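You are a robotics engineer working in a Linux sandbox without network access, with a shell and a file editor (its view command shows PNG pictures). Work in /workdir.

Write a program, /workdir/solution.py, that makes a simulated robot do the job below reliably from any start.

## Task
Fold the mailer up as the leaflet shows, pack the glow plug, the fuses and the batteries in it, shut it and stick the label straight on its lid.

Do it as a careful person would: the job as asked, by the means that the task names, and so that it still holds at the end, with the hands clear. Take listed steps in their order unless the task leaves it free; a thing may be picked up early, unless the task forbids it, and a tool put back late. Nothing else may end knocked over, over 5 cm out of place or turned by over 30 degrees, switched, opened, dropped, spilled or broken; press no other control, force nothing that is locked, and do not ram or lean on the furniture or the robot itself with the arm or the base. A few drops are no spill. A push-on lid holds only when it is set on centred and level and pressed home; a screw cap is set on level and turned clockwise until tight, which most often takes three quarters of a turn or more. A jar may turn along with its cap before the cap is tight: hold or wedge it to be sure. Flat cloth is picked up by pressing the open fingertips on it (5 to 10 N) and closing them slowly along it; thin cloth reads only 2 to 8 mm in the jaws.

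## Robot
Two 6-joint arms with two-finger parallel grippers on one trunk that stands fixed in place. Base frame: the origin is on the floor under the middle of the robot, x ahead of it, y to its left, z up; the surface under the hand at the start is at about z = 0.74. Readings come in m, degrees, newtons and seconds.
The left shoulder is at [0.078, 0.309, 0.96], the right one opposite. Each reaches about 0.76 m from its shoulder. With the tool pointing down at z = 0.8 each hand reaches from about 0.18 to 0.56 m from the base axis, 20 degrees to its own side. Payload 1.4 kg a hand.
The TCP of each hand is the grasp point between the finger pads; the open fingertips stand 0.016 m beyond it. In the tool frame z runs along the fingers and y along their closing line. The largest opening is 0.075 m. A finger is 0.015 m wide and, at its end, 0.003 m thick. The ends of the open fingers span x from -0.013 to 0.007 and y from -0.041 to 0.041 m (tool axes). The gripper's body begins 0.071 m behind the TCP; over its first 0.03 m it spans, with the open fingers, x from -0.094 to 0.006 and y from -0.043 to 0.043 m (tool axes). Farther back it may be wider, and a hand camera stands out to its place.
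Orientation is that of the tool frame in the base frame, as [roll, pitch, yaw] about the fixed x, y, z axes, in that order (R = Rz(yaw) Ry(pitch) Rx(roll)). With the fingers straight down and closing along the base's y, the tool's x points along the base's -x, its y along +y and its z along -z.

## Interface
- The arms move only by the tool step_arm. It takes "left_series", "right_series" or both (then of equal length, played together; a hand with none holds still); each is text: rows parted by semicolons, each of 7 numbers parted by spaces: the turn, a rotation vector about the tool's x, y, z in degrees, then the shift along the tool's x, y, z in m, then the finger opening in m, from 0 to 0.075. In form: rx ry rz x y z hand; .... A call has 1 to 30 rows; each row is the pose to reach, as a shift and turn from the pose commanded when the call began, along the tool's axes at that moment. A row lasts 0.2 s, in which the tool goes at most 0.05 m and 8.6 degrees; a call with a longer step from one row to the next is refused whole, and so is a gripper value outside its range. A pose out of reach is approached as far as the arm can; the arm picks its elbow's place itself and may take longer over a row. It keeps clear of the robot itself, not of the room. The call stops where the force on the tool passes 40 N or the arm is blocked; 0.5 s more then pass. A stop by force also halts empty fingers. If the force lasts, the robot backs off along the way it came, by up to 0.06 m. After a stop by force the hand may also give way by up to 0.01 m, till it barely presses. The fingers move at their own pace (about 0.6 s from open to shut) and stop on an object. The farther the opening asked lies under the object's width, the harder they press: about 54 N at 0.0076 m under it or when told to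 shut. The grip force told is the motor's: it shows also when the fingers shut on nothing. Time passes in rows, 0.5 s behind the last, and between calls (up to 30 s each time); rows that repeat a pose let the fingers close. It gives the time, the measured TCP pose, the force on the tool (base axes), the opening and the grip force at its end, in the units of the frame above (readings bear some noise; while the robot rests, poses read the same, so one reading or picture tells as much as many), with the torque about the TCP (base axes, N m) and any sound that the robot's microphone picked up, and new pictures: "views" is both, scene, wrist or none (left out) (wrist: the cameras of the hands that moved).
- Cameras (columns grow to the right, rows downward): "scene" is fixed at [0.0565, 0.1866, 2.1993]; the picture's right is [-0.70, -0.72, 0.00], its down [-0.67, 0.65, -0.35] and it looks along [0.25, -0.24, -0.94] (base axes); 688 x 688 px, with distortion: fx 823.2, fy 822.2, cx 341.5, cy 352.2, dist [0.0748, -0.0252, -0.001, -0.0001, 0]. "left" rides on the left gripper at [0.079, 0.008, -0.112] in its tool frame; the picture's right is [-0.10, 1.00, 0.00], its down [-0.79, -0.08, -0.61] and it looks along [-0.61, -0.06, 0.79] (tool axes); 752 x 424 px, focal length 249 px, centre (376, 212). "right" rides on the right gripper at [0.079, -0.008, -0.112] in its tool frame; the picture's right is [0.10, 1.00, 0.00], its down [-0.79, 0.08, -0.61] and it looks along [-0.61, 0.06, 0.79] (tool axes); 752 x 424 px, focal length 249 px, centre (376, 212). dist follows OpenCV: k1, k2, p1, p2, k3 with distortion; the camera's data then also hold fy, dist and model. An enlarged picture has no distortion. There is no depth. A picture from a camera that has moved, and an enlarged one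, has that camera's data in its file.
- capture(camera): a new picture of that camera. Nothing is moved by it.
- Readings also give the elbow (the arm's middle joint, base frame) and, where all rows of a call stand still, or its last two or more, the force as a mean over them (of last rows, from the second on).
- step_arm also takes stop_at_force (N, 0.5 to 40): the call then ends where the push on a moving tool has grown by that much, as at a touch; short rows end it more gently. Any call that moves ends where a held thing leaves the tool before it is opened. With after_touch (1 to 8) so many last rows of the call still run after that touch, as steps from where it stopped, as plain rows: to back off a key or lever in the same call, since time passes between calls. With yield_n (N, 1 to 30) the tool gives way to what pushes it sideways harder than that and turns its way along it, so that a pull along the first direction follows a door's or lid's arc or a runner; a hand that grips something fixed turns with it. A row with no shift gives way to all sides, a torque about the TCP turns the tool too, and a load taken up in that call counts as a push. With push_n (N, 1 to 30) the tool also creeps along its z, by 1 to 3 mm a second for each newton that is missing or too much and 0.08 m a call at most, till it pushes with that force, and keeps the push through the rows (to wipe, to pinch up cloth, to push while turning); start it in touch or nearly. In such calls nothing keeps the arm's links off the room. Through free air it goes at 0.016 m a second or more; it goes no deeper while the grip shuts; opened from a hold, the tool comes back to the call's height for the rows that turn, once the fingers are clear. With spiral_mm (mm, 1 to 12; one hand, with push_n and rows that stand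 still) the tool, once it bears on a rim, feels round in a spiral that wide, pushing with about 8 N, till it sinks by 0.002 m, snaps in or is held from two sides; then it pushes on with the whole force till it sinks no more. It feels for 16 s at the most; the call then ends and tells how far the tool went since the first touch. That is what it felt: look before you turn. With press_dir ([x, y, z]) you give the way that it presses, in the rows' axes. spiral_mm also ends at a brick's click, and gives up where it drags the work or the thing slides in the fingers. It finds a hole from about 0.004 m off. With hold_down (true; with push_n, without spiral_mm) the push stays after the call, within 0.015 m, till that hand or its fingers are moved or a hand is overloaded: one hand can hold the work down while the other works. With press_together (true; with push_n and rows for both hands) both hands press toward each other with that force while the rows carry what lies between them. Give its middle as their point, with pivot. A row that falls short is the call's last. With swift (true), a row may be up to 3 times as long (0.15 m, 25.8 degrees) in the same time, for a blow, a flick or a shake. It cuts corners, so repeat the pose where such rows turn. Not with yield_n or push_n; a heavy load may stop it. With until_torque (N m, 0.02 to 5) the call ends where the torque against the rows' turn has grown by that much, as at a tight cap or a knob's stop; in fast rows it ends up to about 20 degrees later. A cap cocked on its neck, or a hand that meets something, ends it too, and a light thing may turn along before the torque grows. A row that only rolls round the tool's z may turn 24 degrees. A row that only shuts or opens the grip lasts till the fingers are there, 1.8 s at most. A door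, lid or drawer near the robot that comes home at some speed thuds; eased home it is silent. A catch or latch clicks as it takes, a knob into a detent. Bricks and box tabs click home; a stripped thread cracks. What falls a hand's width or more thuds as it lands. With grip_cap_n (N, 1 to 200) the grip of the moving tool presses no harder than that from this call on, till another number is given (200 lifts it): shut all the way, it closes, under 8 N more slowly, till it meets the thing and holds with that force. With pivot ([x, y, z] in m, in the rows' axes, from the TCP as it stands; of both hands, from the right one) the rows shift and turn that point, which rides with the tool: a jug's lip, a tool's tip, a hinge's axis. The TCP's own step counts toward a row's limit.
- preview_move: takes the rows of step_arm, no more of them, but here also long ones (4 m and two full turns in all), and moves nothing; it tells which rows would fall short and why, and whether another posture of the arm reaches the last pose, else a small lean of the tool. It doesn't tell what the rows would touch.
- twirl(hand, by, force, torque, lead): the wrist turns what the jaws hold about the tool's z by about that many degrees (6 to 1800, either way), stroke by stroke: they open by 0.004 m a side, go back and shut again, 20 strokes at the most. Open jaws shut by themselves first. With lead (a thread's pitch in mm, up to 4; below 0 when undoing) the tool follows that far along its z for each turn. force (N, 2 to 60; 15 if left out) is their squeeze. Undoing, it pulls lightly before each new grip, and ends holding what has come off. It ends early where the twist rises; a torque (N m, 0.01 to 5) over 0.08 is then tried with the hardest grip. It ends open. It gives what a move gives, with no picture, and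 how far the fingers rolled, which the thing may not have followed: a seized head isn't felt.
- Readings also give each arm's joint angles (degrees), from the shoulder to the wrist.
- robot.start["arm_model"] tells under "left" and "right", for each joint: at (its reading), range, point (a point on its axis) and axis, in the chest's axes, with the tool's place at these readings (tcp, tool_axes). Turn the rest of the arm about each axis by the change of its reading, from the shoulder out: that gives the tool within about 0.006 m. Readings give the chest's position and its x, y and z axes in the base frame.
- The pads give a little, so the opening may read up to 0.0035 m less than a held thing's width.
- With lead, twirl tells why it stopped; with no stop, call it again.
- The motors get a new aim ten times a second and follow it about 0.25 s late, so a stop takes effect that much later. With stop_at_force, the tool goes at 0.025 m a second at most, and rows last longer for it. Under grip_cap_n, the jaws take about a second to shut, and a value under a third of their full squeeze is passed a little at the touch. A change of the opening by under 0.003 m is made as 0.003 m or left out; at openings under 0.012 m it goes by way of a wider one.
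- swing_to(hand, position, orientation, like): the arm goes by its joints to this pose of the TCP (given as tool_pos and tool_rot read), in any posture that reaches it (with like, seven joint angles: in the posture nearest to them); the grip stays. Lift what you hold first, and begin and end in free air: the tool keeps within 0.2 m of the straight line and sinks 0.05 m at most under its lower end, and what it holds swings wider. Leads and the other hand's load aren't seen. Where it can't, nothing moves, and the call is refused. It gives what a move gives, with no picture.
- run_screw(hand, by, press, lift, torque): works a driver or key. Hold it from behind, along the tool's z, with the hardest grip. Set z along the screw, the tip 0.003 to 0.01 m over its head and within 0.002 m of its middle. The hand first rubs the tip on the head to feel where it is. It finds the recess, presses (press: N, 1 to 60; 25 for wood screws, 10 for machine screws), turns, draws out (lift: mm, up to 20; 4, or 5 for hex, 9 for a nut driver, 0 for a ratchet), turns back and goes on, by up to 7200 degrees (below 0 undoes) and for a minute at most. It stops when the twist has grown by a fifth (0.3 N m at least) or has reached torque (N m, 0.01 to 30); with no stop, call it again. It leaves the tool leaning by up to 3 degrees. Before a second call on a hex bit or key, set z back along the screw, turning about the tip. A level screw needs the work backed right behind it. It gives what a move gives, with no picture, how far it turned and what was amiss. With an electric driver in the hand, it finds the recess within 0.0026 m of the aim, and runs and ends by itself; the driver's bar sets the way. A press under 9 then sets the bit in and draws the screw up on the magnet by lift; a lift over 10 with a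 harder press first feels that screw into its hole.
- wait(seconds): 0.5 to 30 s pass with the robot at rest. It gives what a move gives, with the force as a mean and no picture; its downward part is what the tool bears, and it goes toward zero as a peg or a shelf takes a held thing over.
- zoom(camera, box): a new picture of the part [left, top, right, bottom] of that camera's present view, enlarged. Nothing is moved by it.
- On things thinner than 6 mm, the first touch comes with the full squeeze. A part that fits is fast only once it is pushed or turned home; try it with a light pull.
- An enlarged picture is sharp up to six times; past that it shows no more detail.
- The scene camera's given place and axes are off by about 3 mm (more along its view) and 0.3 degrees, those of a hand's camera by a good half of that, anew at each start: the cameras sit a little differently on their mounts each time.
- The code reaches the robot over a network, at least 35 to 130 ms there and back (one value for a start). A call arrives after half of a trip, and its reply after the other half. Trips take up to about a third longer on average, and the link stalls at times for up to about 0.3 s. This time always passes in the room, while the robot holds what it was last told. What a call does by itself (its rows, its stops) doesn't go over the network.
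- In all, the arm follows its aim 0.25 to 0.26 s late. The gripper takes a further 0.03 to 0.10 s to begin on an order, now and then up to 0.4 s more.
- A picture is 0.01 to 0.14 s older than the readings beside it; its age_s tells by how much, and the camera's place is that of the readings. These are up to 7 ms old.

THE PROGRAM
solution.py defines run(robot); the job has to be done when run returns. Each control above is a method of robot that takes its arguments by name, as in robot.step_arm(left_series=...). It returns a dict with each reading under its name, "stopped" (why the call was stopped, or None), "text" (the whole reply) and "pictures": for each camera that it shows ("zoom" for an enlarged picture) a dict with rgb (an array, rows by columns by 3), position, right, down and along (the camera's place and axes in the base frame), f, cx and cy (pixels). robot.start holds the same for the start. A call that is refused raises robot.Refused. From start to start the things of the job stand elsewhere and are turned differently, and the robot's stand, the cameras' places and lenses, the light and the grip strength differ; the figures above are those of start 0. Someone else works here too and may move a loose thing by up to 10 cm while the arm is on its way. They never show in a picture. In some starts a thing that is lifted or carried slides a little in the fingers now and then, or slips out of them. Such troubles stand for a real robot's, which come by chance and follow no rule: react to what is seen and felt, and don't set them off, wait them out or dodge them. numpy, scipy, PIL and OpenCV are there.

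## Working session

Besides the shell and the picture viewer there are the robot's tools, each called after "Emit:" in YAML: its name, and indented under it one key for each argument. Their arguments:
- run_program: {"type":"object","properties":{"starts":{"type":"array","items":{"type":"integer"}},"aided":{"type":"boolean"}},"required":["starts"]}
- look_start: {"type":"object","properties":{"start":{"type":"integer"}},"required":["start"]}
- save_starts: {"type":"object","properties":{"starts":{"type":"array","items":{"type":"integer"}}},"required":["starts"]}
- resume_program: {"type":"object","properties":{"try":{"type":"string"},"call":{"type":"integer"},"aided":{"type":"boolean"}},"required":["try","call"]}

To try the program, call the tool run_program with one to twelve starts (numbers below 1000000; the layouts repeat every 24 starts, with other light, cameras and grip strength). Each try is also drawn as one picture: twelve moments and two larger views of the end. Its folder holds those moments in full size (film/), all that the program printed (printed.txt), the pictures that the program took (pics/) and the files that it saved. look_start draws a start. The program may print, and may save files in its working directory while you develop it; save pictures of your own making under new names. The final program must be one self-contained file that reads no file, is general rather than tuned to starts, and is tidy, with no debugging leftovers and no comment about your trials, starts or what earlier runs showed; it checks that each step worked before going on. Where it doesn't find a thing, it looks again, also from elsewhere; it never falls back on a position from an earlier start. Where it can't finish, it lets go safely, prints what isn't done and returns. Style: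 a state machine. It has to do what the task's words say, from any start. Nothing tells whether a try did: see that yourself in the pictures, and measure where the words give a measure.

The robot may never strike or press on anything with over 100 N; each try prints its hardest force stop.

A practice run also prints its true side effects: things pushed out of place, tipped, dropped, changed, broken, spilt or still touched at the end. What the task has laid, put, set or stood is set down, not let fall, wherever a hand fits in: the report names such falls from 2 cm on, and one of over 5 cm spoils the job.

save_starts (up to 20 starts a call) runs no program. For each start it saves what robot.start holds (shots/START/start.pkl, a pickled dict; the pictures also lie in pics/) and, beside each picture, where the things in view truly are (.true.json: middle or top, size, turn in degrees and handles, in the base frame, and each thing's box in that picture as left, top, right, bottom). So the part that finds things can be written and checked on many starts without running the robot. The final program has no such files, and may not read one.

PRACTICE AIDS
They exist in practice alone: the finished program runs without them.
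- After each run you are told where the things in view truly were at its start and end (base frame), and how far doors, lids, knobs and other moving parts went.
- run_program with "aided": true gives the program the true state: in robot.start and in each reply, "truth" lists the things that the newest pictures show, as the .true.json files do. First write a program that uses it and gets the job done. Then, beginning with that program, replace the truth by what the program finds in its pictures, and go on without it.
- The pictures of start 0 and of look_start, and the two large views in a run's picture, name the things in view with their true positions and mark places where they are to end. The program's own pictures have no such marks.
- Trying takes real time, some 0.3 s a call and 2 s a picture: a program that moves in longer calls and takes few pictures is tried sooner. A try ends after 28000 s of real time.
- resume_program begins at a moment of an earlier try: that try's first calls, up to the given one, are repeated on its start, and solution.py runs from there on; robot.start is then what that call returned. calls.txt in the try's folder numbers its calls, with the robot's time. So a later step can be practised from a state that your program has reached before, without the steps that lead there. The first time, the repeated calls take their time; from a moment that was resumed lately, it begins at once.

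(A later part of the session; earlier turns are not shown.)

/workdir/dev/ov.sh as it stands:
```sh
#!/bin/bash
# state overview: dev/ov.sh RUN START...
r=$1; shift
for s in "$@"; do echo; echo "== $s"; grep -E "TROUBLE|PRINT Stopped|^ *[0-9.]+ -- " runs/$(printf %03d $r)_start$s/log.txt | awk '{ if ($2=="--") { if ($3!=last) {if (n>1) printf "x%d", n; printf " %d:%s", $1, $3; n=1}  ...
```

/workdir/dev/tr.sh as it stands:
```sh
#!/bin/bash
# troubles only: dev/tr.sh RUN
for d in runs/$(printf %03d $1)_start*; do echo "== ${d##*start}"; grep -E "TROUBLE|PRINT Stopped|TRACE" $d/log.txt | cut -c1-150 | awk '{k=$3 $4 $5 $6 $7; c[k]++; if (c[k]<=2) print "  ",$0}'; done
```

Emit:
run_program:
  starts: [147,148,150,129,130,131,132,133,134,135]
  aided: true

```text
start 147: the program ran to its end; ended at 312 s after 244 calls; force stops 0; side effects: none; picture: runs/125_start147/film.png
truly, at the start (base frame, m): mailer middle [0.463, 0.122, 0.741], turned -92.0 degrees; glow plug middle [0.383, 0.494, 0.749], turned -162.0 degrees; mailer inside top [0.467, 0.122, 0.743], turned -92.0 degrees; fuses middle [0.605, 0.341, 0.748], turned -20.0 degrees; batteries middle [0.557, 0.425, 0.748], turned 69.0 degrees; label middle [0.534, -0.277, 0.815], turned -101.0 degrees; mailer right front ear middle [0.375, 0.01, 0.741], turned to -0.0 degrees (shut 90.0, open 0.0); mailer front wall middle [0.377, 0.125, 0.741], turned to 0.0 degrees (shut 90.0, open 0.0); mailer right wall top middle [0.458, -0.032, 0.741], turned to 0.0 degrees (shut 90.0, open 0.0); mailer right inner wall middle [0.457, -0.064, 0.741], turned to 0.0 degrees (shut 90.0, open 0.0); mailer right outer wall middle [0.459, 0.0, 0.741], turned to -0.0 degrees (shut 90.0, open 0.0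); mailer right back ear middle [0.543, 0.005, 0.741], turned to 0.0 degrees (shut 90.0, open 0.0); mailer left front ear middle [0.382, 0.24, 0.741], turned to -0.0 degrees (shut 90.0, open 0.0); mailer back wall middle [0.548, 0.12, 0.741], turned to -0.0 degrees (shut 90.0, open 0.0); mailer left outer wall middle [0.466, 0.245, 0.741], turned to -0.0 degrees (shut 90.0, open 0.0); mailer right lid wing middle [0.63, 0.014, 0.741], turned to 0.0 degrees (shut 90.0, open 0.0)
truly, at the end (base frame, m): mailer middle [0.405, 0.12, 0.742], turned -11.0 degrees; glow plug middle [0.383, 0.494, 0.749], turned -162.0 degrees; mailer inside top [0.406, 0.124, 0.743], turned -11.0 degrees; fuses middle [0.541, 0.515, 0.748], turned -19.0 degrees; batteries middle [0.557, 0.425, 0.748], turned 69.0 degrees; label middle [0.534, -0.277, 0.815], turned -101.0 degrees; mailer left lid wing middle [0.337, 0.307, 0.742], turned to 0.1 degrees (shut 90.0, open 0.0); mailer tuck flap middle [0.453, 0.363, 0.75], turned to 20.3 degrees (shut 90.0, open 0.0); mailer lid middle [0.438, 0.286, 0.742], turned to -0.0 degrees (shut 90.0, open 0.0); mailer left back ear middle [0.309, 0.225, 0.742], turned to 0.0 degrees (shut 90.0, open 0.0); mailer front wall middle [0.388, 0.038, 0.752], turned to 21.0 degrees (shut 90.0, open 0.0); mailer left front ear middle [0.276, 0.062, 0.751], turned to 0.1 degrees (shut 90.0, open 0.0); mailer back wall middle [0.422, 0.204, 0.742], turned to -0.0 degrees (shut 90.0, open 0.0); label feeder middle [0.574, -0.285, 0.777], turned -101.0 degrees; mailer right front ear middle [0.501, 0.017, 0.751], turned to 0.1 degrees (shut 90.0, open 0.0); mailer left wall top middle [0.253, 0.15, 0.742], turned to -0.0 degrees (shut 90.0, open 0.0)
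truly, parts that move: mailer right front ear turns from 90 (shut) to 0 (open) degrees: -0 at the start, -0 to 0.1 on the way, 0.1 at the end; mailer front wall turns from 90 (shut) to 0 (open) degrees: 0 at the start, 0 to 46.6 on the way, 21 at the end; mailer right wall top turns from 90 (shut) to 0 (open) degrees: 0 at the start, 0 to 0 on the way, -0 at the end; mailer right inner wall turns from 90 (shut) to 0 (open) degrees: 0 at the start, 0 to 0 on the way, 0 at the end; mailer right outer wall turns from 90 (shut) to 0 (open) degrees: -0 at the start, -0 to 0.1 on the way, 0.1 at the end; mailer right back ear turns from 90 (shut) to 0 (open) degrees: 0 at the start, 0 to 0 on the way, 0 at the end; mailer left front ear turns from 90 (shut) to 0 (open) degrees: -0 at the start, -0 to 0.1 on the way, 0.1 at the end; mailer back wall turns from 90 (shut) to 0 (open) degrees: -0 at the start, -0 to -0 on the way, -0 at the end

start 148: the program ran to its end; ended at 1488 s after 978 calls; force stops 0; side effects: none; picture: runs/125_start148/film.png
truly, at the start (base frame, m): mailer middle [0.427, 0.033, 0.741], turned -82.0 degrees; glow plug middle [0.591, 0.281, 0.749], turned -61.0 degrees; mailer inside top [0.431, 0.033, 0.743], turned -82.0 degrees; fuses middle [0.608, 0.382, 0.748], turned -158.0 degrees; batteries middle [0.464, 0.356, 0.748], turned -18.0 degrees; label middle [0.554, -0.31, 0.815], turned -119.0 degrees; mailer right front ear middle [0.359, -0.092, 0.741], turned to -0.0 degrees (shut 90.0, open 0.0); mailer front wall middle [0.343, 0.021, 0.741], turned to -0.0 degrees (shut 90.0, open 0.0); mailer right outer wall middle [0.444, -0.088, 0.741], turned to -0.0 degrees (shut 90.0, open 0.0); mailer right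 wall top middle [0.448, -0.12, 0.741], turned to 0.0 degrees (shut 90.0, open 0.0); mailer left front ear middle [0.328, 0.135, 0.741], turned to -0.0 degrees (shut 90.0, open 0.0); mailer right inner wall middle [0.453, -0.152, 0.741], turned to 0.0 degrees (shut 90.0, open 0.0); mailer left inner wall middle [0.401, 0.218, 0.741], turned to 0.0 degrees (shut 90.0, open 0.0); mailer left wall top middle [0.406, 0.186, 0.741], turned to 0.0 degrees (shut 90.0, open 0.0); mailer left outer wall middle [0.41, 0.154, 0.741], turned to -0.0 degrees (shut 90.0, open 0.0); mailer right back ear middle [0.526, -0.069, 0.741], turned to 0.0 degrees (shut 90.0, open 0.0)
truly, at the end (base frame, m): mailer middle [0.416, -0.016, 0.741], turned -90.0 degrees; label middle [0.423, -0.011, 0.799], turned -89.0 degrees; mailer left wall top middle [0.417, 0.074, 0.799], turned to 92.8 degrees (shut 90.0, open 0.0); mailer right wall top middle [0.416, -0.106, 0.8], turned to 82.4 degrees (shut 90.0, open 0.0); mailer left front ear middle [0.385, 0.074, 0.769], turned to 89.5 degrees (shut 90.0, open 0.0); mailer right front ear middle [0.384, -0.106, 0.769], turned to 89.5 degrees (shut 90.0, open 0.0); mailer left outer wall middle [0.417, 0.078, 0.771], turned to 89.5 degrees (shut 90.0, open 0.0); mailer right outer wall middle [0.416, -0.109, 0.771], turned to 89.6 degrees (shut 90.0, open 0.0); mailer left inner wall middle [0.417, 0.071, 0.771], turned to 86.5 degrees (shut 90.0, open 0.0); mailer right inner wall middle [0.416, -0.102, 0.772], turned to 96.8 degrees (shut 90.0, open 0.0); mailer left lid wing middle [0.417, 0.063, 0.776], turned to 99.4 degrees (shut 90.0, open 0.0); mailer right lid wing middle [0.417, -0.093, 0.776], turned to 103.2 degrees (shut 90.0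, open 0.0); label feeder middle [0.59, -0.33, 0.777], turned -119.0 degrees; mailer front wall middle [0.36, -0.016, 0.77], turned to 89.4 degrees (shut 90.0, open 0.0); mailer tuck flap middle [0.363, -0.016, 0.769], turned to 88.0 degrees (shut 90.0, open 0.0); mailer lid middle [0.417, -0.016, 0.797], turned to 91.5 degrees (shut 90.0, open 0.0)
truly, parts that move: mailer right front ear turns from 90 (shut) to 0 (open) degrees: -0 at the start, -3.6 to 154.8 on the way, 89.5 at the end; mailer front wall turns from 90 (shut) to 0 (open) degrees: -0 at the start, -0 to 136.5 on the way, 89.4 at the end; mailer right outer wall turns from 90 (shut) to 0 (open) degrees: -0 at the start, -0.2 to 90.4 on the way, 89.6 at the end; mailer right wall top turns from 90 (shut) to 0 (open) degrees: 0 at the start, 0 to 98 on the way, 82.4 at the end; mailer left front ear turns from 90 (shut) to 0 (open) degrees: -0 at the start, -3.6 to 171.2 on the way, 89.5 at the end; mailer right inner wall turns from 90 (shut) to 0 (open) degrees: 0 at the start, 0 to 107.2 on the way, 96.8 at the end; mailer left inner wall turns from 90 (shut) to 0 (open) degrees: 0 at the start, -1.6 to 109 on the way, 86.5 at the end; mailer left wall top turns from 90 (shut) to 0 (open) degrees: 0 at the start, 0 to 99.2 on the way, 92.8 at the end

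start 150: the program ran to its end; ended at 1504 s after 995 calls; force stops 1, the hardest at 40 N; side effects: none; picture: runs/125_start150/film.png
truly, at the start (base frame, m): mailer middle [0.42, 0.133, 0.741], turned -82.0 degrees; glow plug middle [0.54, 0.469, 0.749], turned 23.0 degrees; mailer inside top [0.424, 0.134, 0.743], turned -82.0 degrees; fuses middle [0.516, 0.375, 0.748], turned -113.0 degrees; batteries middle [0.414, 0.4, 0.748], turned -17.0 degrees; label middle [0.397, -0.261, 0.815], turned -102.0 degrees; mailer right front ear middle [0.352, 0.008, 0.741], turned to -0.0 degrees (shut 90.0, open 0.0); mailer front wall middle [0.336, 0.122, 0.741], turned to 0.0 degrees (shut 90.0, open 0.0); mailer right outer wall middle [0.437, 0.012, 0.741], turned to -0.0 degrees (shut 90.0, open 0.0); mailer right wall top middle [0.441, -0.02, 0.741], turned to 0.0 degrees (shut 90.0, open 0.0); mailer right inner wall middle [0.446, -0.052, 0.741], turned to 0.0 degrees (shut 90.0, open 0.0); mailer left front ear middle [0.321, 0.235, 0.741], turned to -0.0 degrees (shut 90.0, open 0.0); mailer right back ear middle [0.519, 0.031, 0.741], turned to 0.0 degrees (shut 90.0, open 0.0); mailer back wall middle [0.505, 0.145, 0.741], turned to -0.0 degrees (shut 90.0, open 0.0); label feeder middle [0.438, -0.27, 0.777], turned -102.0 degrees; mailer left outer wall middle [0.403, 0.255, 0.741], turned to -0.0 degrees (shut 90.0, open 0.0)
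truly, at the end (base frame, m): mailer middle [0.421, -0.014, 0.741], turned -90.0 degrees; label middle [0.423, -0.022, 0.799], turned -88.0 degrees; label feeder middle [0.437, -0.269, 0.777], turned -102.0 degrees; mailer right wall top middle [0.421, -0.104, 0.8], turned to 80.0 degrees (shut 90.0, open 0.0); mailer left wall top middle [0.42, 0.076, 0.8], turned to 85.7 degrees (shut 90.0, open 0.0); mailer right front ear middle [0.389, -0.104, 0.769], turned to 89.5 degrees (shut 90.0, open 0.0); mailer left front ear middle [0.388, 0.076, 0.769], turned to 89.5 degrees (shut 90.0, open 0.0); mailer right outer wall middle [0.421, -0.107, 0.771], turned to 89.6 degrees (shut 90.0, open 0.0); mailer left outer wall middle [0.42, 0.08, 0.771], turned to 89.5 degrees (shut 90.0, open 0.0); mailer right inner wall middle [0.421, -0.1, 0.772], turned to 99.2 degrees (shut 90.0, open 0.0); mailer left inner wall middle [0.42, 0.073, 0.772], turned to 93.5 degrees (shut 90.0, open 0.0); mailer right lid wing middle [0.422, -0.093, 0.776], turned to 98.4 degrees (shut 90.0, open 0.0); mailer left lid wing middle [0.421, 0.065, 0.776], turned to 99.2 degrees (shut 90.0, open 0.0); mailer front wall middle [0.364, -0.014, 0.77], turned to 89.4 degrees (shut 90.0, open 0.0); mailer tuck flap middle [0.367, -0.014, 0.769], turned to 88.0 degrees (shut 90.0, open 0.0); mailer lid middle [0.421, -0.014, 0.797], turned to 91.5 degrees (shut 90.0, open 0.0)
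truly, parts that move: mailer right front ear turns from 90 (shut) to 0 (open) degrees: -0 at the start, -2.8 to 149.3 on the way, 89.5 at the end; mailer front wall turns from 90 (shut) to 0 (open) degrees: 0 at the start, 0 to 135.9 on the way, 89.4 at the end; mailer right outer wall turns from 90 (shut) to 0 (open) degrees: -0 at the start, -0 to 90.5 on the way, 89.6 at the end; mailer right wall top turns from 90 (shut) to 0 (open) degrees: 0 at the start, 0 to 99.1 on the way, 80 at the end; mailer right inner wall turns from 90 (shut) to 0 (open) degrees: 0 at the start, -0.3 to 107.4 on the way, 99.2 at the end; mailer left front ear turns from 90 (shut) to 0 (open) degrees: -0 at the start, -2.8 to 160.5 on the way, 89.5 at the end; mailer right back ear turns from 90 (shut) to 0 (open) degrees: 0 at the start, -0.1 to 138.6 on the way, 89.5 at the end; mailer back wall turns from 90 (shut) to 0 (open) degrees: -0 at the start, -0 to 133.2 on the way, 91 at the end

start 129: the program ran to its end; ended at 1478 s after 967 calls; force stops 0; side effects: none; picture: runs/125_start129/film.png
truly, at the start (base frame, m): mailer middle [0.466, 0.059, 0.741], turned -142.0 degrees; glow plug middle [0.559, 0.439, 0.749], turned 87.0 degrees; mailer inside top [0.468, 0.056, 0.743], turned -142.0 degrees; fuses middle [0.54, 0.306, 0.748], turned -128.0 degrees; batteries middle [0.387, 0.372, 0.748], turned 42.0 degrees; label middle [0.485, -0.282, 0.815], turned -83.0 degrees; mailer right inner wall middle [0.319, -0.057, 0.741], turned to 0.0 degrees (shut 90.0, open 0.0); mailer right wall top middle [0.344, -0.037, 0.741], turned to 0.0 degrees (shut 90.0, open 0.0); mailer right outer wall middle [0.37, -0.017, 0.741], turned to -0.0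 degrees (shut 90.0, open 0.0); mailer right front ear middle [0.323, 0.054, 0.741], turned to -0.0 degrees (shut 90.0, open 0.0); mailer right back ear middle [0.428, -0.078, 0.741], turned to 0.0 degrees (shut 90.0, open 0.0); mailer front wall middle [0.413, 0.126, 0.741], turned to 0.0 degrees (shut 90.0, open 0.0); mailer right lid wing middle [0.491, -0.138, 0.741], turned to 0.0 degrees (shut 90.0, open 0.0); mailer back wall middle [0.519, -0.008, 0.741], turned to -0.0 degrees (shut 90.0, open 0.0); mailer lid middle [0.571, -0.073, 0.741], turned to -0.0 degrees (shut 90.0, open 0.0); label feeder middle [0.526, -0.277, 0.777], turned -83.0 degrees
truly, at the end (base frame, m): mailer middle [0.416, -0.012, 0.741], turned -90.0 degrees; label middle [0.422, -0.015, 0.799], turned -90.0 degrees; mailer right wall top middle [0.416, -0.102, 0.8], turned to 82.3 degrees (shut 90.0, open 0.0); label feeder middle [0.526, -0.277, 0.777], turned -83.0 degrees; mailer left wall top middle [0.416, 0.078, 0.799], turned to 92.7 degrees (shut 90.0, open 0.0); mailer right front ear middle [0.384, -0.102, 0.769], turned to 89.5 degrees (shut 90.0, open 0.0); mailer left front ear middle [0.384, 0.079, 0.769], turned to 89.5 degrees (shut 90.0, open 0.0); mailer right outer wall middle [0.416, -0.105, 0.771], turned to 89.6 degrees (shut 90.0, open 0.0); mailer right inner wall middle [0.416, -0.098, 0.772], turned to 96.9 degrees (shut 90.0, open 0.0); mailer left outer wall middle [0.416, 0.082, 0.771], turned to 89.5 degrees (shut 90.0, open 0.0); mailer right lid wing middle [0.416, -0.09, 0.776], turned to 99.2 degrees (shut 90.0, open 0.0); mailer left inner wall middle [0.416, 0.075, 0.771], turned to 86.6 degrees (shut 90.0, open 0.0); mailer left lid wing middle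 [0.417, 0.067, 0.776], turned to 99.5 degrees (shut 90.0, open 0.0); mailer front wall middle [0.359, -0.011, 0.77], turned to 89.4 degrees (shut 90.0, open 0.0); mailer tuck flap middle [0.362, -0.011, 0.769], turned to 88.0 degrees (shut 90.0, open 0.0); mailer lid middle [0.417, -0.012, 0.797], turned to 91.5 degrees (shut 90.0, open 0.0)
truly, parts that move: mailer right inner wall turns from 90 (shut) to 0 (open) degrees: 0 at the start, -0.9 to 110 on the way, 96.9 at the end; mailer right wall top turns from 90 (shut) to 0 (open) degrees: 0 at the start, 0 to 99.1 on the way, 82.3 at the end; mailer right outer wall turns from 90 (shut) to 0 (open) degrees: -0 at the start, -0 to 90.5 on the way, 89.6 at the end; mailer right front ear turns from 90 (shut) to 0 (open) degrees: -0 at the start, -8.8 to 153.4 on the way, 89.5 at the end; mailer right back ear turns from 90 (shut) to 0 (open) degrees: 0 at the start, 0 to 144 on the way, 89.5 at the end; mailer front wall turns from 90 (shut) to 0 (open) degrees: 0 at the start, 0 to 139.1 on the way, 89.4 at the end; mailer right lid wing turns from 90 (shut) to 0 (open) degrees: 0 at the start, 0 to 172 on the way, 99.2 at the end; mailer back wall turns from 90 (shut) to 0 (open) degrees: -0 at the start, -0.1 to 132.4 on the way, 90.9 at the end

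start 130: the program ran to its end; ended at 1365 s after 973 calls; force stops 0; side effects: none; picture: runs/125_start130/film.png
truly, at the start (base frame, m): mailer middle [0.536, 0.057, 0.741], turned 133.0 degrees; glow plug middle [0.309, 0.243, 0.749], turned 146.0 degrees; mailer inside top [0.533, 0.055, 0.743], turned 133.0 degrees; fuses middle [0.671, 0.287, 0.748], turned 74.0 degrees; batteries middle [0.519, 0.287, 0.748], turned 74.0 degrees; label middle [0.327, -0.368, 0.815], turned -99.0 degrees; mailer tuck flap middle [0.353, -0.113, 0.741], turned to -0.0 degrees (shut 90.0, open 0.0); mailer lid middle [0.412, -0.058, 0.741], turned to -0.0 degrees (shut 90.0, open 0.0); mailer right lid wing middle [0.341, 0.016, 0.741], turned to 0.0 degrees (shut 90.0, open 0.0); mailer right inner wall middle [0.408, 0.194, 0.741], turned to 0.0 degrees (shut 90.0, open 0.0); mailer left lid wing middle [0.482, -0.134, 0.741], turned to 0.0 degrees (shut 90.0, open 0.0); mailer right wall top middle [0.43, 0.17, 0.741], turned to 0.0 degrees (shut 90.0, open 0.0); mailer back wall middle [0.473, -0.001, 0.741], turned to -0.0 degrees (shut 90.0, open 0.0); mailer right outer wall middle [0.452, 0.147, 0.741], turned to -0.0 degrees (shut 90.0, open 0.0); mailer right back ear middle [0.396, 0.084, 0.741], turned to 0.0 degrees (shut 90.0, open 0.0); mailer right front ear middle [0.519, 0.199, 0.741], turned to -0.0 degrees (shut 90.0, open 0.0)
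truly, at the end (base frame, m): mailer middle [0.423, 0.002, 0.741], turned -88.0 degrees; label middle [0.428, 0.002, 0.799], turned -88.0 degrees; label feeder middle [0.368, -0.375, 0.777], turned -99.0 degrees; mailer left wall top middle [0.42, 0.092, 0.8], turned to 81.2 degrees (shut 90.0, open 0.0); mailer right wall top middle [0.426, -0.088, 0.8], turned to 80.5 degrees (shut 90.0, open 0.0); mailer left front ear middle [0.388, 0.091, 0.769], turned to 89.5 degrees (shut 90.0, open 0.0); mailer right front ear middle [0.394, -0.089, 0.769], turned to 89.5 degrees (shut 90.0, open 0.0); mailer left outer wall middle [0.42, 0.095, 0.771], turned to 89.6 degrees (shut 90.0, open 0.0); mailer right outer wall middle [0.426, -0.091, 0.771], turned to 89.6 degrees (shut 90.0, open 0.0); mailer left inner wall middle [0.42, 0.088, 0.772], turned to 98.0 degrees (shut 90.0, open 0.0); mailer right inner wall middle [0.426, -0.084, 0.772], turned to 98.7 degrees (shut 90.0, open 0.0); mailer left lid wing middle [0.421, 0.08, 0.776], turned to 100.0 degrees (shut 90.0, open 0.0); mailer right lid wing middle [0.426, -0.076, 0.776], turned to 99.7 degrees (shut 90.0, open 0.0); mailer front wall middle [0.366, 0.0, 0.77], turned to 89.4 degrees (shut 90.0, open 0.0); mailer tuck flap middle [0.369, 0.0, 0.769], turned to 88.0 degrees (shut 90.0, open 0.0); mailer lid middle [0.424, 0.002, 0.797], turned to 91.5 degrees (shut 90.0, open 0.0)
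truly, parts that move: mailer tuck flap turns from 90 (shut) to 0 (open) degrees: -0 at the start, -0 to 116.2 on the way, 88 at the end; mailer lid turns from 90 (shut) to 0 (open) degrees: -0 at the start, -12 to 91.5 on the way, 91.5 at the end; mailer right lid wing turns from 90 (shut) to 0 (open) degrees: 0 at the start, 0 to 172 on the way, 99.7 at the end; mailer right inner wall turns from 90 (shut) to 0 (open) degrees: 0 at the start, -1.5 to 105.7 on the way, 98.7 at the end; mailer left lid wing turns from 90 (shut) to 0 (open) degrees: 0 at the start, 0 to 172 on the way, 100 at the end; mailer right wall top turns from 90 (shut) to 0 (open) degrees: 0 at the start, 0 to 98.8 on the way, 80.5 at the end; mailer back wall turns from 90 (shut) to 0 (open) degrees: -0 at the start, -0 to 134.1 on the way, 91 at the end; mailer right outer wall turns from 90 (shut) to 0 (open) degrees: -0 at the start, -0 to 90.5 on the way, 89.6 at the end

start 131: the program ran to its end; ended at 1543 s after 1055 calls; force stops 0; side effects: none; picture: runs/125_start131/film.png
truly, at the start (base frame, m): mailer middle [0.456, 0.106, 0.741], turned -151.0 degrees; glow plug middle [0.379, 0.293, 0.749], turned 85.0 degrees; mailer inside top [0.458, 0.103, 0.743], turned -151.0 degrees; fuses middle [0.295, 0.378, 0.748], turned 121.0 degrees; batteries middle [0.543, 0.336, 0.748], turned 151.0 degrees; label middle [0.394, -0.347, 0.815], turned -105.0 degrees; mailer right inner wall middle [0.293, 0.016, 0.741], turned to 0.0 degrees (shut 90.0, open 0.0); mailer right wall top middle [0.321, 0.032, 0.741], turned to 0.0 degrees (shut 90.0, open 0.0); mailer right outer wall middle [0.349, 0.047, 0.741], turned to -0.0 degrees (shut 90.0, open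 0.0); mailer right back ear middle [0.396, -0.023, 0.741], turned to 0.0 degrees (shut 90.0, open 0.0); mailer right front ear middle [0.315, 0.125, 0.741], turned to -0.0 degrees (shut 90.0, open 0.0); mailer front wall middle [0.415, 0.181, 0.741], turned to 0.0 degrees (shut 90.0, open 0.0); mailer right lid wing middle [0.448, -0.093, 0.741], turned to 0.0 degrees (shut 90.0, open 0.0); mailer left front ear middle [0.516, 0.235, 0.741], turned to -0.0 degrees (shut 90.0, open 0.0); mailer back wall middle [0.498, 0.031, 0.741], turned to -0.0 degrees (shut 90.0, open 0.0); mailer left outer wall middle [0.564, 0.165, 0.741], turned to -0.0 degrees (shut 90.0, open 0.0)
truly, at the end (base frame, m): mailer middle [0.43, -0.01, 0.741], turned -92.0 degrees; label middle [0.441, -0.02, 0.799], turned -91.0 degrees; label feeder middle [0.433, -0.357, 0.777], turned -105.0 degrees; mailer left wall top middle [0.434, 0.08, 0.8], turned to 89.2 degrees (shut 90.0, open 0.0); mailer right wall top middle [0.427, -0.1, 0.8], turned to 79.9 degrees (shut 90.0, open 0.0); mailer left front ear middle [0.403, 0.081, 0.769], turned to 89.5 degrees (shut 90.0, open 0.0); mailer right front ear middle [0.395, -0.099, 0.769], turned to 89.5 degrees (shut 90.0, open 0.0); mailer left outer wall middle [0.435, 0.083, 0.771], turned to 89.5 degrees (shut 90.0, open 0.0); mailer right outer wall middle [0.426, -0.104, 0.771], turned to 89.6 degrees (shut 90.0, open 0.0); mailer left inner wall middle [0.434, 0.076, 0.771], turned to 90.1 degrees (shut 90.0, open 0.0); mailer left lid wing middle [0.434, 0.068, 0.776], turned to 100.3 degrees (shut 90.0, open 0.0); mailer right inner wall middle [0.427, -0.097, 0.772], turned to 99.3 degrees (shut 90.0, open 0.0); mailer right lid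 wing middle [0.428, -0.089, 0.776], turned to 98.9 degrees (shut 90.0, open 0.0); mailer front wall middle [0.374, -0.008, 0.77], turned to 89.4 degrees (shut 90.0, open 0.0); mailer tuck flap middle [0.377, -0.008, 0.769], turned to 88.0 degrees (shut 90.0, open 0.0); mailer lid middle [0.431, -0.01, 0.797], turned to 91.5 degrees (shut 90.0, open 0.0)
truly, parts that move: mailer right inner wall turns from 90 (shut) to 0 (open) degrees: 0 at the start, 0 to 103.5 on the way, 99.3 at the end; mailer right wall top turns from 90 (shut) to 0 (open) degrees: 0 at the start, 0 to 99.3 on the way, 79.9 at the end; mailer right outer wall turns from 90 (shut) to 0 (open) degrees: -0 at the start, -0.7 to 90.5 on the way, 89.6 at the end; mailer right back ear turns from 90 (shut) to 0 (open) degrees: 0 at the start, 0 to 143.1 on the way, 89.5 at the end; mailer right front ear turns from 90 (shut) to 0 (open) degrees: -0 at the start, -5.3 to 144.9 on the way, 89.5 at the end; mailer front wall turns from 90 (shut) to 0 (open) degrees: 0 at the start, 0 to 137.4 on the way, 89.4 at the end; mailer right lid wing turns from 90 (shut) to 0 (open) degrees: 0 at the start, 0 to 172 on the way, 98.9 at the end; mailer left front ear turns from 90 (shut) to 0 (open) degrees: -0 at the start, -5.3 to 145.2 on the way, 89.5 at the end

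start 132: the program ran to its end; ended at 1417 s after 923 calls; force stops 0; side effects: none; picture: runs/125_start132/film.png
truly, at the start (base frame, m): mailer middle [0.432, -0.073, 0.741], turned -100.0 degrees; glow plug middle [0.395, 0.226, 0.749], turned -69.0 degrees; mailer inside top [0.436, -0.073, 0.743], turned -100.0 degrees; fuses middle [0.611, 0.074, 0.748], turned 6.0 degrees; batteries middle [0.515, 0.366, 0.748], turned -48.0 degrees; label middle [0.461, -0.472, 0.815], turned -72.0 degrees; mailer right front ear middle [0.33, -0.172, 0.741], turned to -0.0 degrees (shut 90.0, open 0.0); mailer front wall middle [0.348, -0.058, 0.741], turned to 0.0 degrees (shut 90.0, open 0.0); mailer right outer wall middle [0.412, -0.193, 0.741], turned to -0.0 degrees (shut 90.0, open 0.0); mailer right wall top middle [0.406, -0.225, 0.741], turned to 0.0 degrees (shut 90.0, open 0.0); mailer right inner wall middle [0.401, -0.257, 0.741], turned to 0.0 degrees (shut 90.0, open 0.0); mailer right back ear middle [0.496, -0.2, 0.741], turned to 0.0 degrees (shut 90.0, open 0.0); mailer left front ear middle [0.368, 0.055, 0.741], turned to -0.0 degrees (shut 90.0, open 0.0); mailer back wall middle [0.517, -0.087, 0.741], turned to -0.0 degrees (shut 90.0, open 0.0); mailer left outer wall middle [0.453, 0.048, 0.741], turned to -0.0 degrees (shut 90.0, open 0.0); mailer left wall top middle [0.458, 0.08, 0.741], turned to 0.0 degrees (shut 90.0, open 0.0)
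truly, at the end (base frame, m): mailer middle [0.416, -0.046, 0.741], turned -90.0 degrees; label middle [0.417, -0.046, 0.799], turned -89.0 degrees; mailer left wall top middle [0.415, 0.044, 0.799], turned to 92.7 degrees (shut 90.0, open 0.0); mailer right wall top middle [0.416, -0.136, 0.8], turned to 81.8 degrees (shut 90.0, open 0.0); mailer left front ear middle [0.383, 0.044, 0.769], turned to 89.5 degrees (shut 90.0, open 0.0); mailer right front ear middle [0.384, -0.136, 0.769], turned to 89.5 degrees (shut 90.0, open 0.0); label feeder middle [0.5, -0.46, 0.777], turned -72.0 degrees; mailer left outer wall middle [0.415, 0.047, 0.771], turned to 89.5 degrees (shut 90.0, open 0.0); mailer left inner wall middle [0.415, 0.04, 0.771], turned to 86.6 degrees (shut 90.0, open 0.0); mailer right outer wall middle [0.416, -0.14, 0.771], turned to 89.6 degrees (shut 90.0, open 0.0); mailer left lid wing middle [0.416, 0.032, 0.776], turned to 100.3 degrees (shut 90.0, open 0.0); mailer right inner wall middle [0.416, -0.133, 0.772], turned to 97.4 degrees (shut 90.0, open 0.0); mailer right lid wing middle [0.417, -0.125, 0.776], turned to 99.1 degrees (shut 90.0, open 0.0); mailer front wall middle [0.359, -0.046, 0.77], turned to 89.4 degrees (shut 90.0, open 0.0); mailer tuck flap middle [0.362, -0.046, 0.769], turned to 88.0 degrees (shut 90.0, open 0.0); mailer lid middle [0.416, -0.046, 0.797], turned to 91.5 degrees (shut 90.0, open 0.0)
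truly, parts that move: mailer right front ear turns from 90 (shut) to 0 (open) degrees: -0 at the start, -7.5 to 145.1 on the way, 89.5 at the end; mailer front wall turns from 90 (shut) to 0 (open) degrees: 0 at the start, 0 to 138.4 on the way, 89.4 at the end; mailer right outer wall turns from 90 (shut) to 0 (open) degrees: -0 at the start, -0.1 to 90.4 on the way, 89.6 at the end; mailer right wall top turns from 90 (shut) to 0 (open) degrees: 0 at the start, 0 to 99.2 on the way, 81.8 at the end; mailer right inner wall turns from 90 (shut) to 0 (open) degrees: 0 at the start, -0.8 to 105.6 on the way, 97.4 at the end; mailer right back ear turns from 90 (shut) to 0 (open) degrees: 0 at the start, 0 to 144.1 on the way, 89.5 at the end; mailer left front ear turns from 90 (shut) to 0 (open) degrees: -0 at the start, -7.5 to 158.5 on the way, 89.5 at the end; mailer back wall turns from 90 (shut) to 0 (open) degrees: -0 at the start, -0 to 133.1 on the way, 90.9 at the end

start 133: the program ran to its end; ended at 959 s after 655 calls; force stops 1, the hardest at 40 N; side effects: none; picture: runs/125_start133/film.png
truly, at the start (base frame, m): mailer middle [0.321, 0.012, 0.741], turned -100.0 degrees; glow plug middle [0.255, 0.336, 0.749], turned 150.0 degrees; mailer inside top [0.325, 0.012, 0.743], turned -100.0 degrees; fuses middle [0.617, 0.264, 0.748], turned 48.0 degrees; batteries middle [0.501, 0.196, 0.748], turned 174.0 degrees; label middle [0.493, -0.258, 0.815], turned -57.0 degrees; mailer right outer wall middle [0.299, -0.108, 0.741], turned to -0.0 degrees (shut 90.0, open 0.0); mailer right wall top middle [0.293, -0.14, 0.741], turned to 0.0 degrees (shut 90.0, open 0.0); mailer right back ear middle [0.383, -0.116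, 0.741], turned to 0.0 degrees (shut 90.0, open 0.0); mailer right inner wall middle [0.287, -0.171, 0.741], turned to 0.0 degrees (shut 90.0, open 0.0); mailer right front ear middle [0.217, -0.085, 0.741], turned to -0.0 degrees (shut 90.0, open 0.0); mailer back wall middle [0.405, -0.003, 0.741], turned to -0.0 degrees (shut 90.0, open 0.0); mailer front wall middle [0.237, 0.028, 0.741], turned to 0.0 degrees (shut 90.0, open 0.0); mailer right lid wing middle [0.47, -0.12, 0.741], turned to 0.0 degrees (shut 90.0, open 0.0); mailer lid middle [0.488, -0.018, 0.741], turned to -0.0 degrees (shut 90.0, open 0.0); mailer left inner wall middle [0.355, 0.196, 0.741], turned to 0.0 degrees (shut 90.0, open 0.0)
truly, at the end (base frame, m): mailer middle [0.416, 0.164, 0.741], turned -89.0 degrees; glow plug middle [0.314, 0.523, 0.749], turned 150.0 degrees; mailer inside top [0.42, 0.164, 0.743], turned -89.0 degrees; fuses middle [0.504, 0.462, 0.748], turned 48.0 degrees; batteries middle [0.561, 0.384, 0.748], turned 169.0 degrees; label middle [0.493, -0.258, 0.815], turned -57.0 degrees; mailer left inner wall middle [0.413, 0.351, 0.742], turned to -0.0 degrees (shut 90.0, open 0.0); mailer right inner wall middle [0.419, -0.022, 0.744], turned to -1.4 degrees (shut 90.0, open 0.0); mailer left wall top middle [0.413, 0.319, 0.742], turned to -0.0 degrees (shut 90.0, open 0.0); mailer right wall top middle [0.418, 0.009, 0.742], turned to 5.1 degrees (shut 90.0, open 0.0); mailer left front ear middle [0.369, 0.249, 0.777], turned to 99.1 degrees (shut 90.0, open 0.0); mailer right front ear middle [0.372, 0.074, 0.777], turned to 90.7 degrees (shut 90.0, open 0.0); mailer left outer wall middle [0.414, 0.287, 0.742], turned to 0.0 degrees (shut 90.0, open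 0.0); label feeder middle [0.528, -0.236, 0.777], turned -57.0 degrees; mailer right outer wall middle [0.418, 0.042, 0.742], turned to 0.0 degrees (shut 90.0, open 0.0); mailer left back ear middle [0.464, 0.258, 0.778], turned to 83.2 degrees (shut 90.0, open 0.0)
truly, parts that move: mailer right outer wall turns from 90 (shut) to 0 (open) degrees: -0 at the start, -0 to 0.5 on the way, 0 at the end; mailer right wall top turns from 90 (shut) to 0 (open) degrees: 0 at the start, 0 to 5.1 on the way, 5.1 at the end; mailer right back ear turns from 90 (shut) to 0 (open) degrees: 0 at the start, -0.1 to 136.6 on the way, 74.2 at the end; mailer right inner wall turns from 90 (shut) to 0 (open) degrees: 0 at the start, -1.6 to 0 on the way, -1.4 at the end; mailer right front ear turns from 90 (shut) to 0 (open) degrees: -0 at the start, -4.5 to 160.1 on the way, 90.7 at the end; mailer back wall turns from 90 (shut) to 0 (open) degrees: -0 at the start, -0.1 to 133.5 on the way, 59.2 at the end; mailer front wall turns from 90 (shut) to 0 (open) degrees: 0 at the start, 0 to 137 on the way, 65.1 at the end; mailer right lid wing turns from 90 (shut) to 0 (open) degrees: 0 at the start, 0 to 0.1 on the way, 0.1 at the end

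start 134: the program ran to its end; ended at 1254 s after 834 calls; force stops 0; side effects: none; picture: runs/125_start134/film.png
truly, at the start (base frame, m): mailer middle [0.407, 0.062, 0.741], turned -63.0 degrees; glow plug middle [0.413, 0.531, 0.749], turned 69.0 degrees; mailer inside top [0.411, 0.064, 0.743], turned -63.0 degrees; fuses middle [0.699, 0.24, 0.748], turned -116.0 degrees; batteries middle [0.471, 0.377, 0.748], turned -11.0 degrees; label middle [0.607, -0.182, 0.815], turned -66.0 degrees; mailer right front ear middle [0.384, -0.078, 0.741], turned to -0.0 degrees (shut 90.0, open 0.0); mailer right inner wall middle [0.492, -0.104, 0.741], turned to 0.0 degrees (shut 90.0, open 0.0); mailer left inner wall middle [0.323, 0.229, 0.741], turned to 0.0 degrees (shut 90.0, open 0.0); mailer right wall top middle [0.478, -0.076, 0.741], turned to 0.0 degrees (shut 90.0, open 0.0); mailer left wall top middle [0.337, 0.201, 0.741], turned to 0.0 degrees (shut 90.0, open 0.0)
truly, at the end (base frame, m): mailer middle [0.401, -0.009, 0.741], turned -87.0 degrees; label middle [0.403, -0.016, 0.799], turned -87.0 degrees; mailer left wall top middle [0.395, 0.081, 0.799], turned to 92.8 degrees (shut 90.0, open 0.0); mailer left front ear middle [0.364, 0.079, 0.769], turned to 89.5 degrees (shut 90.0, open 0.0); mailer right wall top middle [0.406, -0.099, 0.8], turned to 80.0 degrees (shut 90.0, open 0.0); mailer left outer wall middle [0.395, 0.084, 0.771], turned to 89.5 degrees (shut 90.0, open 0.0); mailer right front ear middle [0.374, -0.101, 0.769], turned to 89.5 degrees (shut 90.0, open 0.0); mailer left inner wall middle [0.396, 0.077, 0.771], turned to 86.4 degrees (shut 90.0, open 0.0); mailer left lid wing middle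 [0.397, 0.069, 0.776], turned to 100.3 degrees (shut 90.0, open 0.0); mailer right outer wall middle [0.406, -0.103, 0.771], turned to 89.6 degrees (shut 90.0, open 0.0); mailer right inner wall middle [0.405, -0.096, 0.772], turned to 99.2 degrees (shut 90.0, open 0.0); mailer right lid wing middle [0.406, -0.088, 0.776], turned to 100.1 degrees (shut 90.0, open 0.0); mailer lid middle [0.401, -0.009, 0.797], turned to 91.5 degrees (shut 90.0, open 0.0); mailer front wall middle [0.344, -0.013, 0.77], turned to 89.4 degrees (shut 90.0, open 0.0); mailer tuck flap middle [0.347, -0.012, 0.769], turned to 88.0 degrees (shut 90.0, open 0.0); mailer back wall middle [0.456, -0.006, 0.771], turned to 90.9 degrees (shut 90.0, open 0.0)
truly, parts that move: mailer right front ear turns from 90 (shut) to 0 (open) degrees: -0 at the start, -12.9 to 146.1 on the way, 89.5 at the end; mailer right inner wall turns from 90 (shut) to 0 (open) degrees: 0 at the start, -1 to 106.4 on the way, 99.2 at the end; mailer left inner wall turns from 90 (shut) to 0 (open) degrees: 0 at the start, -1.2 to 106.3 on the way, 86.4 at the end; mailer right wall top turns from 90 (shut) to 0 (open) degrees: 0 at the start, 0 to 99.4 on the way, 80 at the end; mailer left wall top turns from 90 (shut) to 0 (open) degrees: 0 at the start, 0 to 99.5 on the way, 92.8 at the end; mailer right outer wall turns from 90 (shut) to 0 (open) degrees: -0 at the start, -0 to 90.4 on the way, 89.6 at the end; mailer front wall turns from 90 (shut) to 0 (open) degrees: 0 at the start, 0 to 141 on the way, 89.4 at the end; mailer right back ear turns from 90 (shut) to 0 (open) degrees: 0 at the start, 0 to 142.2 on the way, 89.5 at the end

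start 135: the program ran to its end; ended at 1450 s after 1025 calls; force stops 2, the hardest at 40 N; side effects: none; picture: runs/125_start135/film.png
truly, at the start (base frame, m): mailer middle [0.526, 0.04, 0.741], turned 74.0 degrees; glow plug middle [0.348, 0.369, 0.749], turned -117.0 degrees; mailer inside top [0.522, 0.041, 0.743], turned 74.0 degrees; fuses middle [0.438, 0.427, 0.748], turned 154.0 degrees; batteries middle [0.582, 0.396, 0.748], turned 38.0 degrees; label middle [0.454, -0.271, 0.815], turned -93.0 degrees; mailer right lid wing middle [0.389, 0.185, 0.741], turned to 0.0 degrees (shut 90.0, open 0.0); mailer right back ear middle [0.475, 0.173, 0.741], turned to 0.0 degrees (shut 90.0, open 0.0); label feeder middle [0.495, -0.273, 0.777], turned -93.0 degrees; mailer tuck flap middle [0.285, 0.107, 0.741], turned to -0.0 degrees (shut 90.0, open 0.0); mailer lid middle [0.362, 0.085, 0.741], turned to -0.0 degrees (shut 90.0, open 0.0); mailer right inner wall middle [0.576, 0.22, 0.741], turned to 0.0 degrees (shut 90.0, open 0.0); mailer right wall top middle [0.567, 0.189, 0.741], turned to 0.0 degrees (shut 90.0, open 0.0); mailer right outer wall middle [0.559, 0.158, 0.741], turned to -0.0 degrees (shut 90.0, open 0.0); mailer back wall middle [0.443, 0.063, 0.741], turned to -0.0 degrees (shut 90.0, open 0.0); mailer left inner wall middle [0.476, -0.14, 0.741], turned to 0.0 degrees (shut 90.0, open 0.0)
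truly, at the end (base frame, m): mailer middle [0.415, -0.021, 0.741], turned -92.0 degrees; label middle [0.418, -0.024, 0.799], turned -91.0 degrees; label feeder middle [0.495, -0.273, 0.777], turned -93.0 degrees; mailer left wall top middle [0.418, 0.07, 0.8], turned to 80.9 degrees (shut 90.0, open 0.0); mailer right wall top middle [0.412, -0.111, 0.8], turned to 82.6 degrees (shut 90.0, open 0.0); mailer left front ear middle [0.386, 0.071, 0.769], turned to 89.5 degrees (shut 90.0, open 0.0); mailer right front ear middle [0.38, -0.109, 0.769], turned to 89.5 degrees (shut 90.0, open 0.0); mailer left outer wall middle [0.418, 0.073, 0.771], turned to 89.6 degrees (shut 90.0, open 0.0); mailer right outer wall middle [0.412, -0.114, 0.771], turned to 89.6 degrees (shut 90.0, open 0.0); mailer left inner wall middle [0.418, 0.066, 0.772], turned to 98.3 degrees (shut 90.0, open 0.0); mailer right inner wall middle [0.412, -0.107, 0.772], turned to 96.6 degrees (shut 90.0, open 0.0); mailer left lid wing middle [0.418, 0.058, 0.776], turned to 99.2 degrees (shut 90.0, open 0.0); mailer right lid wing middle [0.413, -0.099, 0.776], turned to 98.7 degrees (shut 90.0, open 0.0); mailer front wall middle [0.358, -0.019, 0.77], turned to 89.4 degrees (shut 90.0, open 0.0); mailer tuck flap middle [0.361, -0.019, 0.769], turned to 88.0 degrees (shut 90.0, open 0.0); mailer lid middle [0.416, -0.021, 0.797], turned to 91.5 degrees (shut 90.0, open 0.0)
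truly, parts that move: mailer right lid wing turns from 90 (shut) to 0 (open) degrees: 0 at the start, 0 to 172 on the way, 98.7 at the end; mailer right back ear turns from 90 (shut) to 0 (open) degrees: 0 at the start, 0 to 145.6 on the way, 89.5 at the end; mailer tuck flap turns from 90 (shut) to 0 (open) degrees: -0 at the start, -0 to 115 on the way, 88 at the end; mailer lid turns from 90 (shut) to 0 (open) degrees: -0 at the start, -11.2 to 91.5 on the way, 91.5 at the end; mailer right inner wall turns from 90 (shut) to 0 (open) degrees: 0 at the start, -1.6 to 105.4 on the way, 96.6 at the end; mailer right wall top turns from 90 (shut) to 0 (open) degrees: 0 at the start, -0.1 to 99.1 on the way, 82.6 at the end; mailer right outer wall turns from 90 (shut) to 0 (open) degrees: -0 at the start, -0 to 90.5 on the way, 89.6 at the end; mailer back wall turns from 90 (shut) to 0 (open) degrees: -0 at the start, -0 to 134 on the way, 90.9 at the end
```

```bash
cd /workdir; dev/tr.sh 125; dev/ov.sh 125 147 133; cat runs/125_start147/printed.txt | head -5
```

```text
== 129
== 130
== 131
   1114.4 TROUBLE pack Trouble('the batteries was missed') 
   1183.6 TROUBLE pack Trouble('the batteries was missed') 
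== 132
== 133
   151.0 TROUBLE move_mailer Trouble('stopped in row 17 (right hand): the force on the tool passed its limit at 40 N (the readings are from after the sto
   947.8 PRINT Stopped: bending the right outer to 17 degrees: it does not succeed
== 134
== 135
   244.9 TROUBLE raise_walls Trouble('stopped in row 1 (left hand): the force on the tool passed its limit at 40 N (the readings are from after the stop)
   276.9 TROUBLE raise_walls Trouble('stopped in row 1 (left hand): the force on the tool passed its limit at 40 N (the readings are from after the stop)
== 147
   216.4 TROUBLE move_mailer Trouble('the mailer is out of reach') 
   230.5 TROUBLE move_mailer Trouble('the mailer is out of reach') 
   301.4 PRINT Stopped: trouble in move_mailer: the mailer is out of reach
== 148
== 150
   1009.6 TROUBLE pack Trouble('the fuses was missed') 
   1363.0 TROUBLE peel_label Trouble('stopped in row 1 (right hand): the force on the tool passed its limit at 40 N (the readings are from after the stop

== 147
 10:survey 34:move_carton 46:put_carton_back 70:move_mailerx3 172:raise_wallsx2
    216.4 TROUBLE move_mailer Trouble('the mailer is out of reach') 
 230:recover
    230.5 TROUBLE move_mailer Trouble('the mailer is out of reach') 
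 240:recover
    240.8 TROUBLE move_mailer Trouble('the mailer is out of reach') 
 250:recover
    250.8 TROUBLE move_mailer Trouble('the mailer is out of reach') 
 260:recover
    260.7 TROUBLE move_mailer Trouble('the mailer is out of reach') 
 270:recover
    270.9 TROUBLE move_mailer Trouble('the mailer is out of reach') 
 281:recover
    281.1 TROUBLE move_mailer Trouble('the mailer is out of reach') 
 291:recover
    291.4 TROUBLE move_mailer Trouble('the mailer is out of reach') 
 301:recover
    301.4 TROUBLE move_mailer Trouble('the mailer is out of reach') 

    301.4 PRINT Stopped: trouble in move_mailer: the mailer is out of reach

== 133
 12:survey 38:move_cartonx2 96:move_mailerx2
    151.0 TROUBLE move_mailer Trouble('stopped in row 17 (right hand): the force on the tool passed its limit at 40 N (the readings are from after the stop); the commanded po
 151:move_mailer 173:recover 198:move_mailerx2 258:move_cartonx2 291:put_carton_back 316:move_mailerx3 461:raise_wallsx4 607:move_mailer 638:fold_earsx2 694:move_mailer 725:fold_earsx2 790:move_mailer 822:roll_sidesx5
    947.8 PRINT Stopped: bending the right outer to 17 degrees: it does not succeed
```

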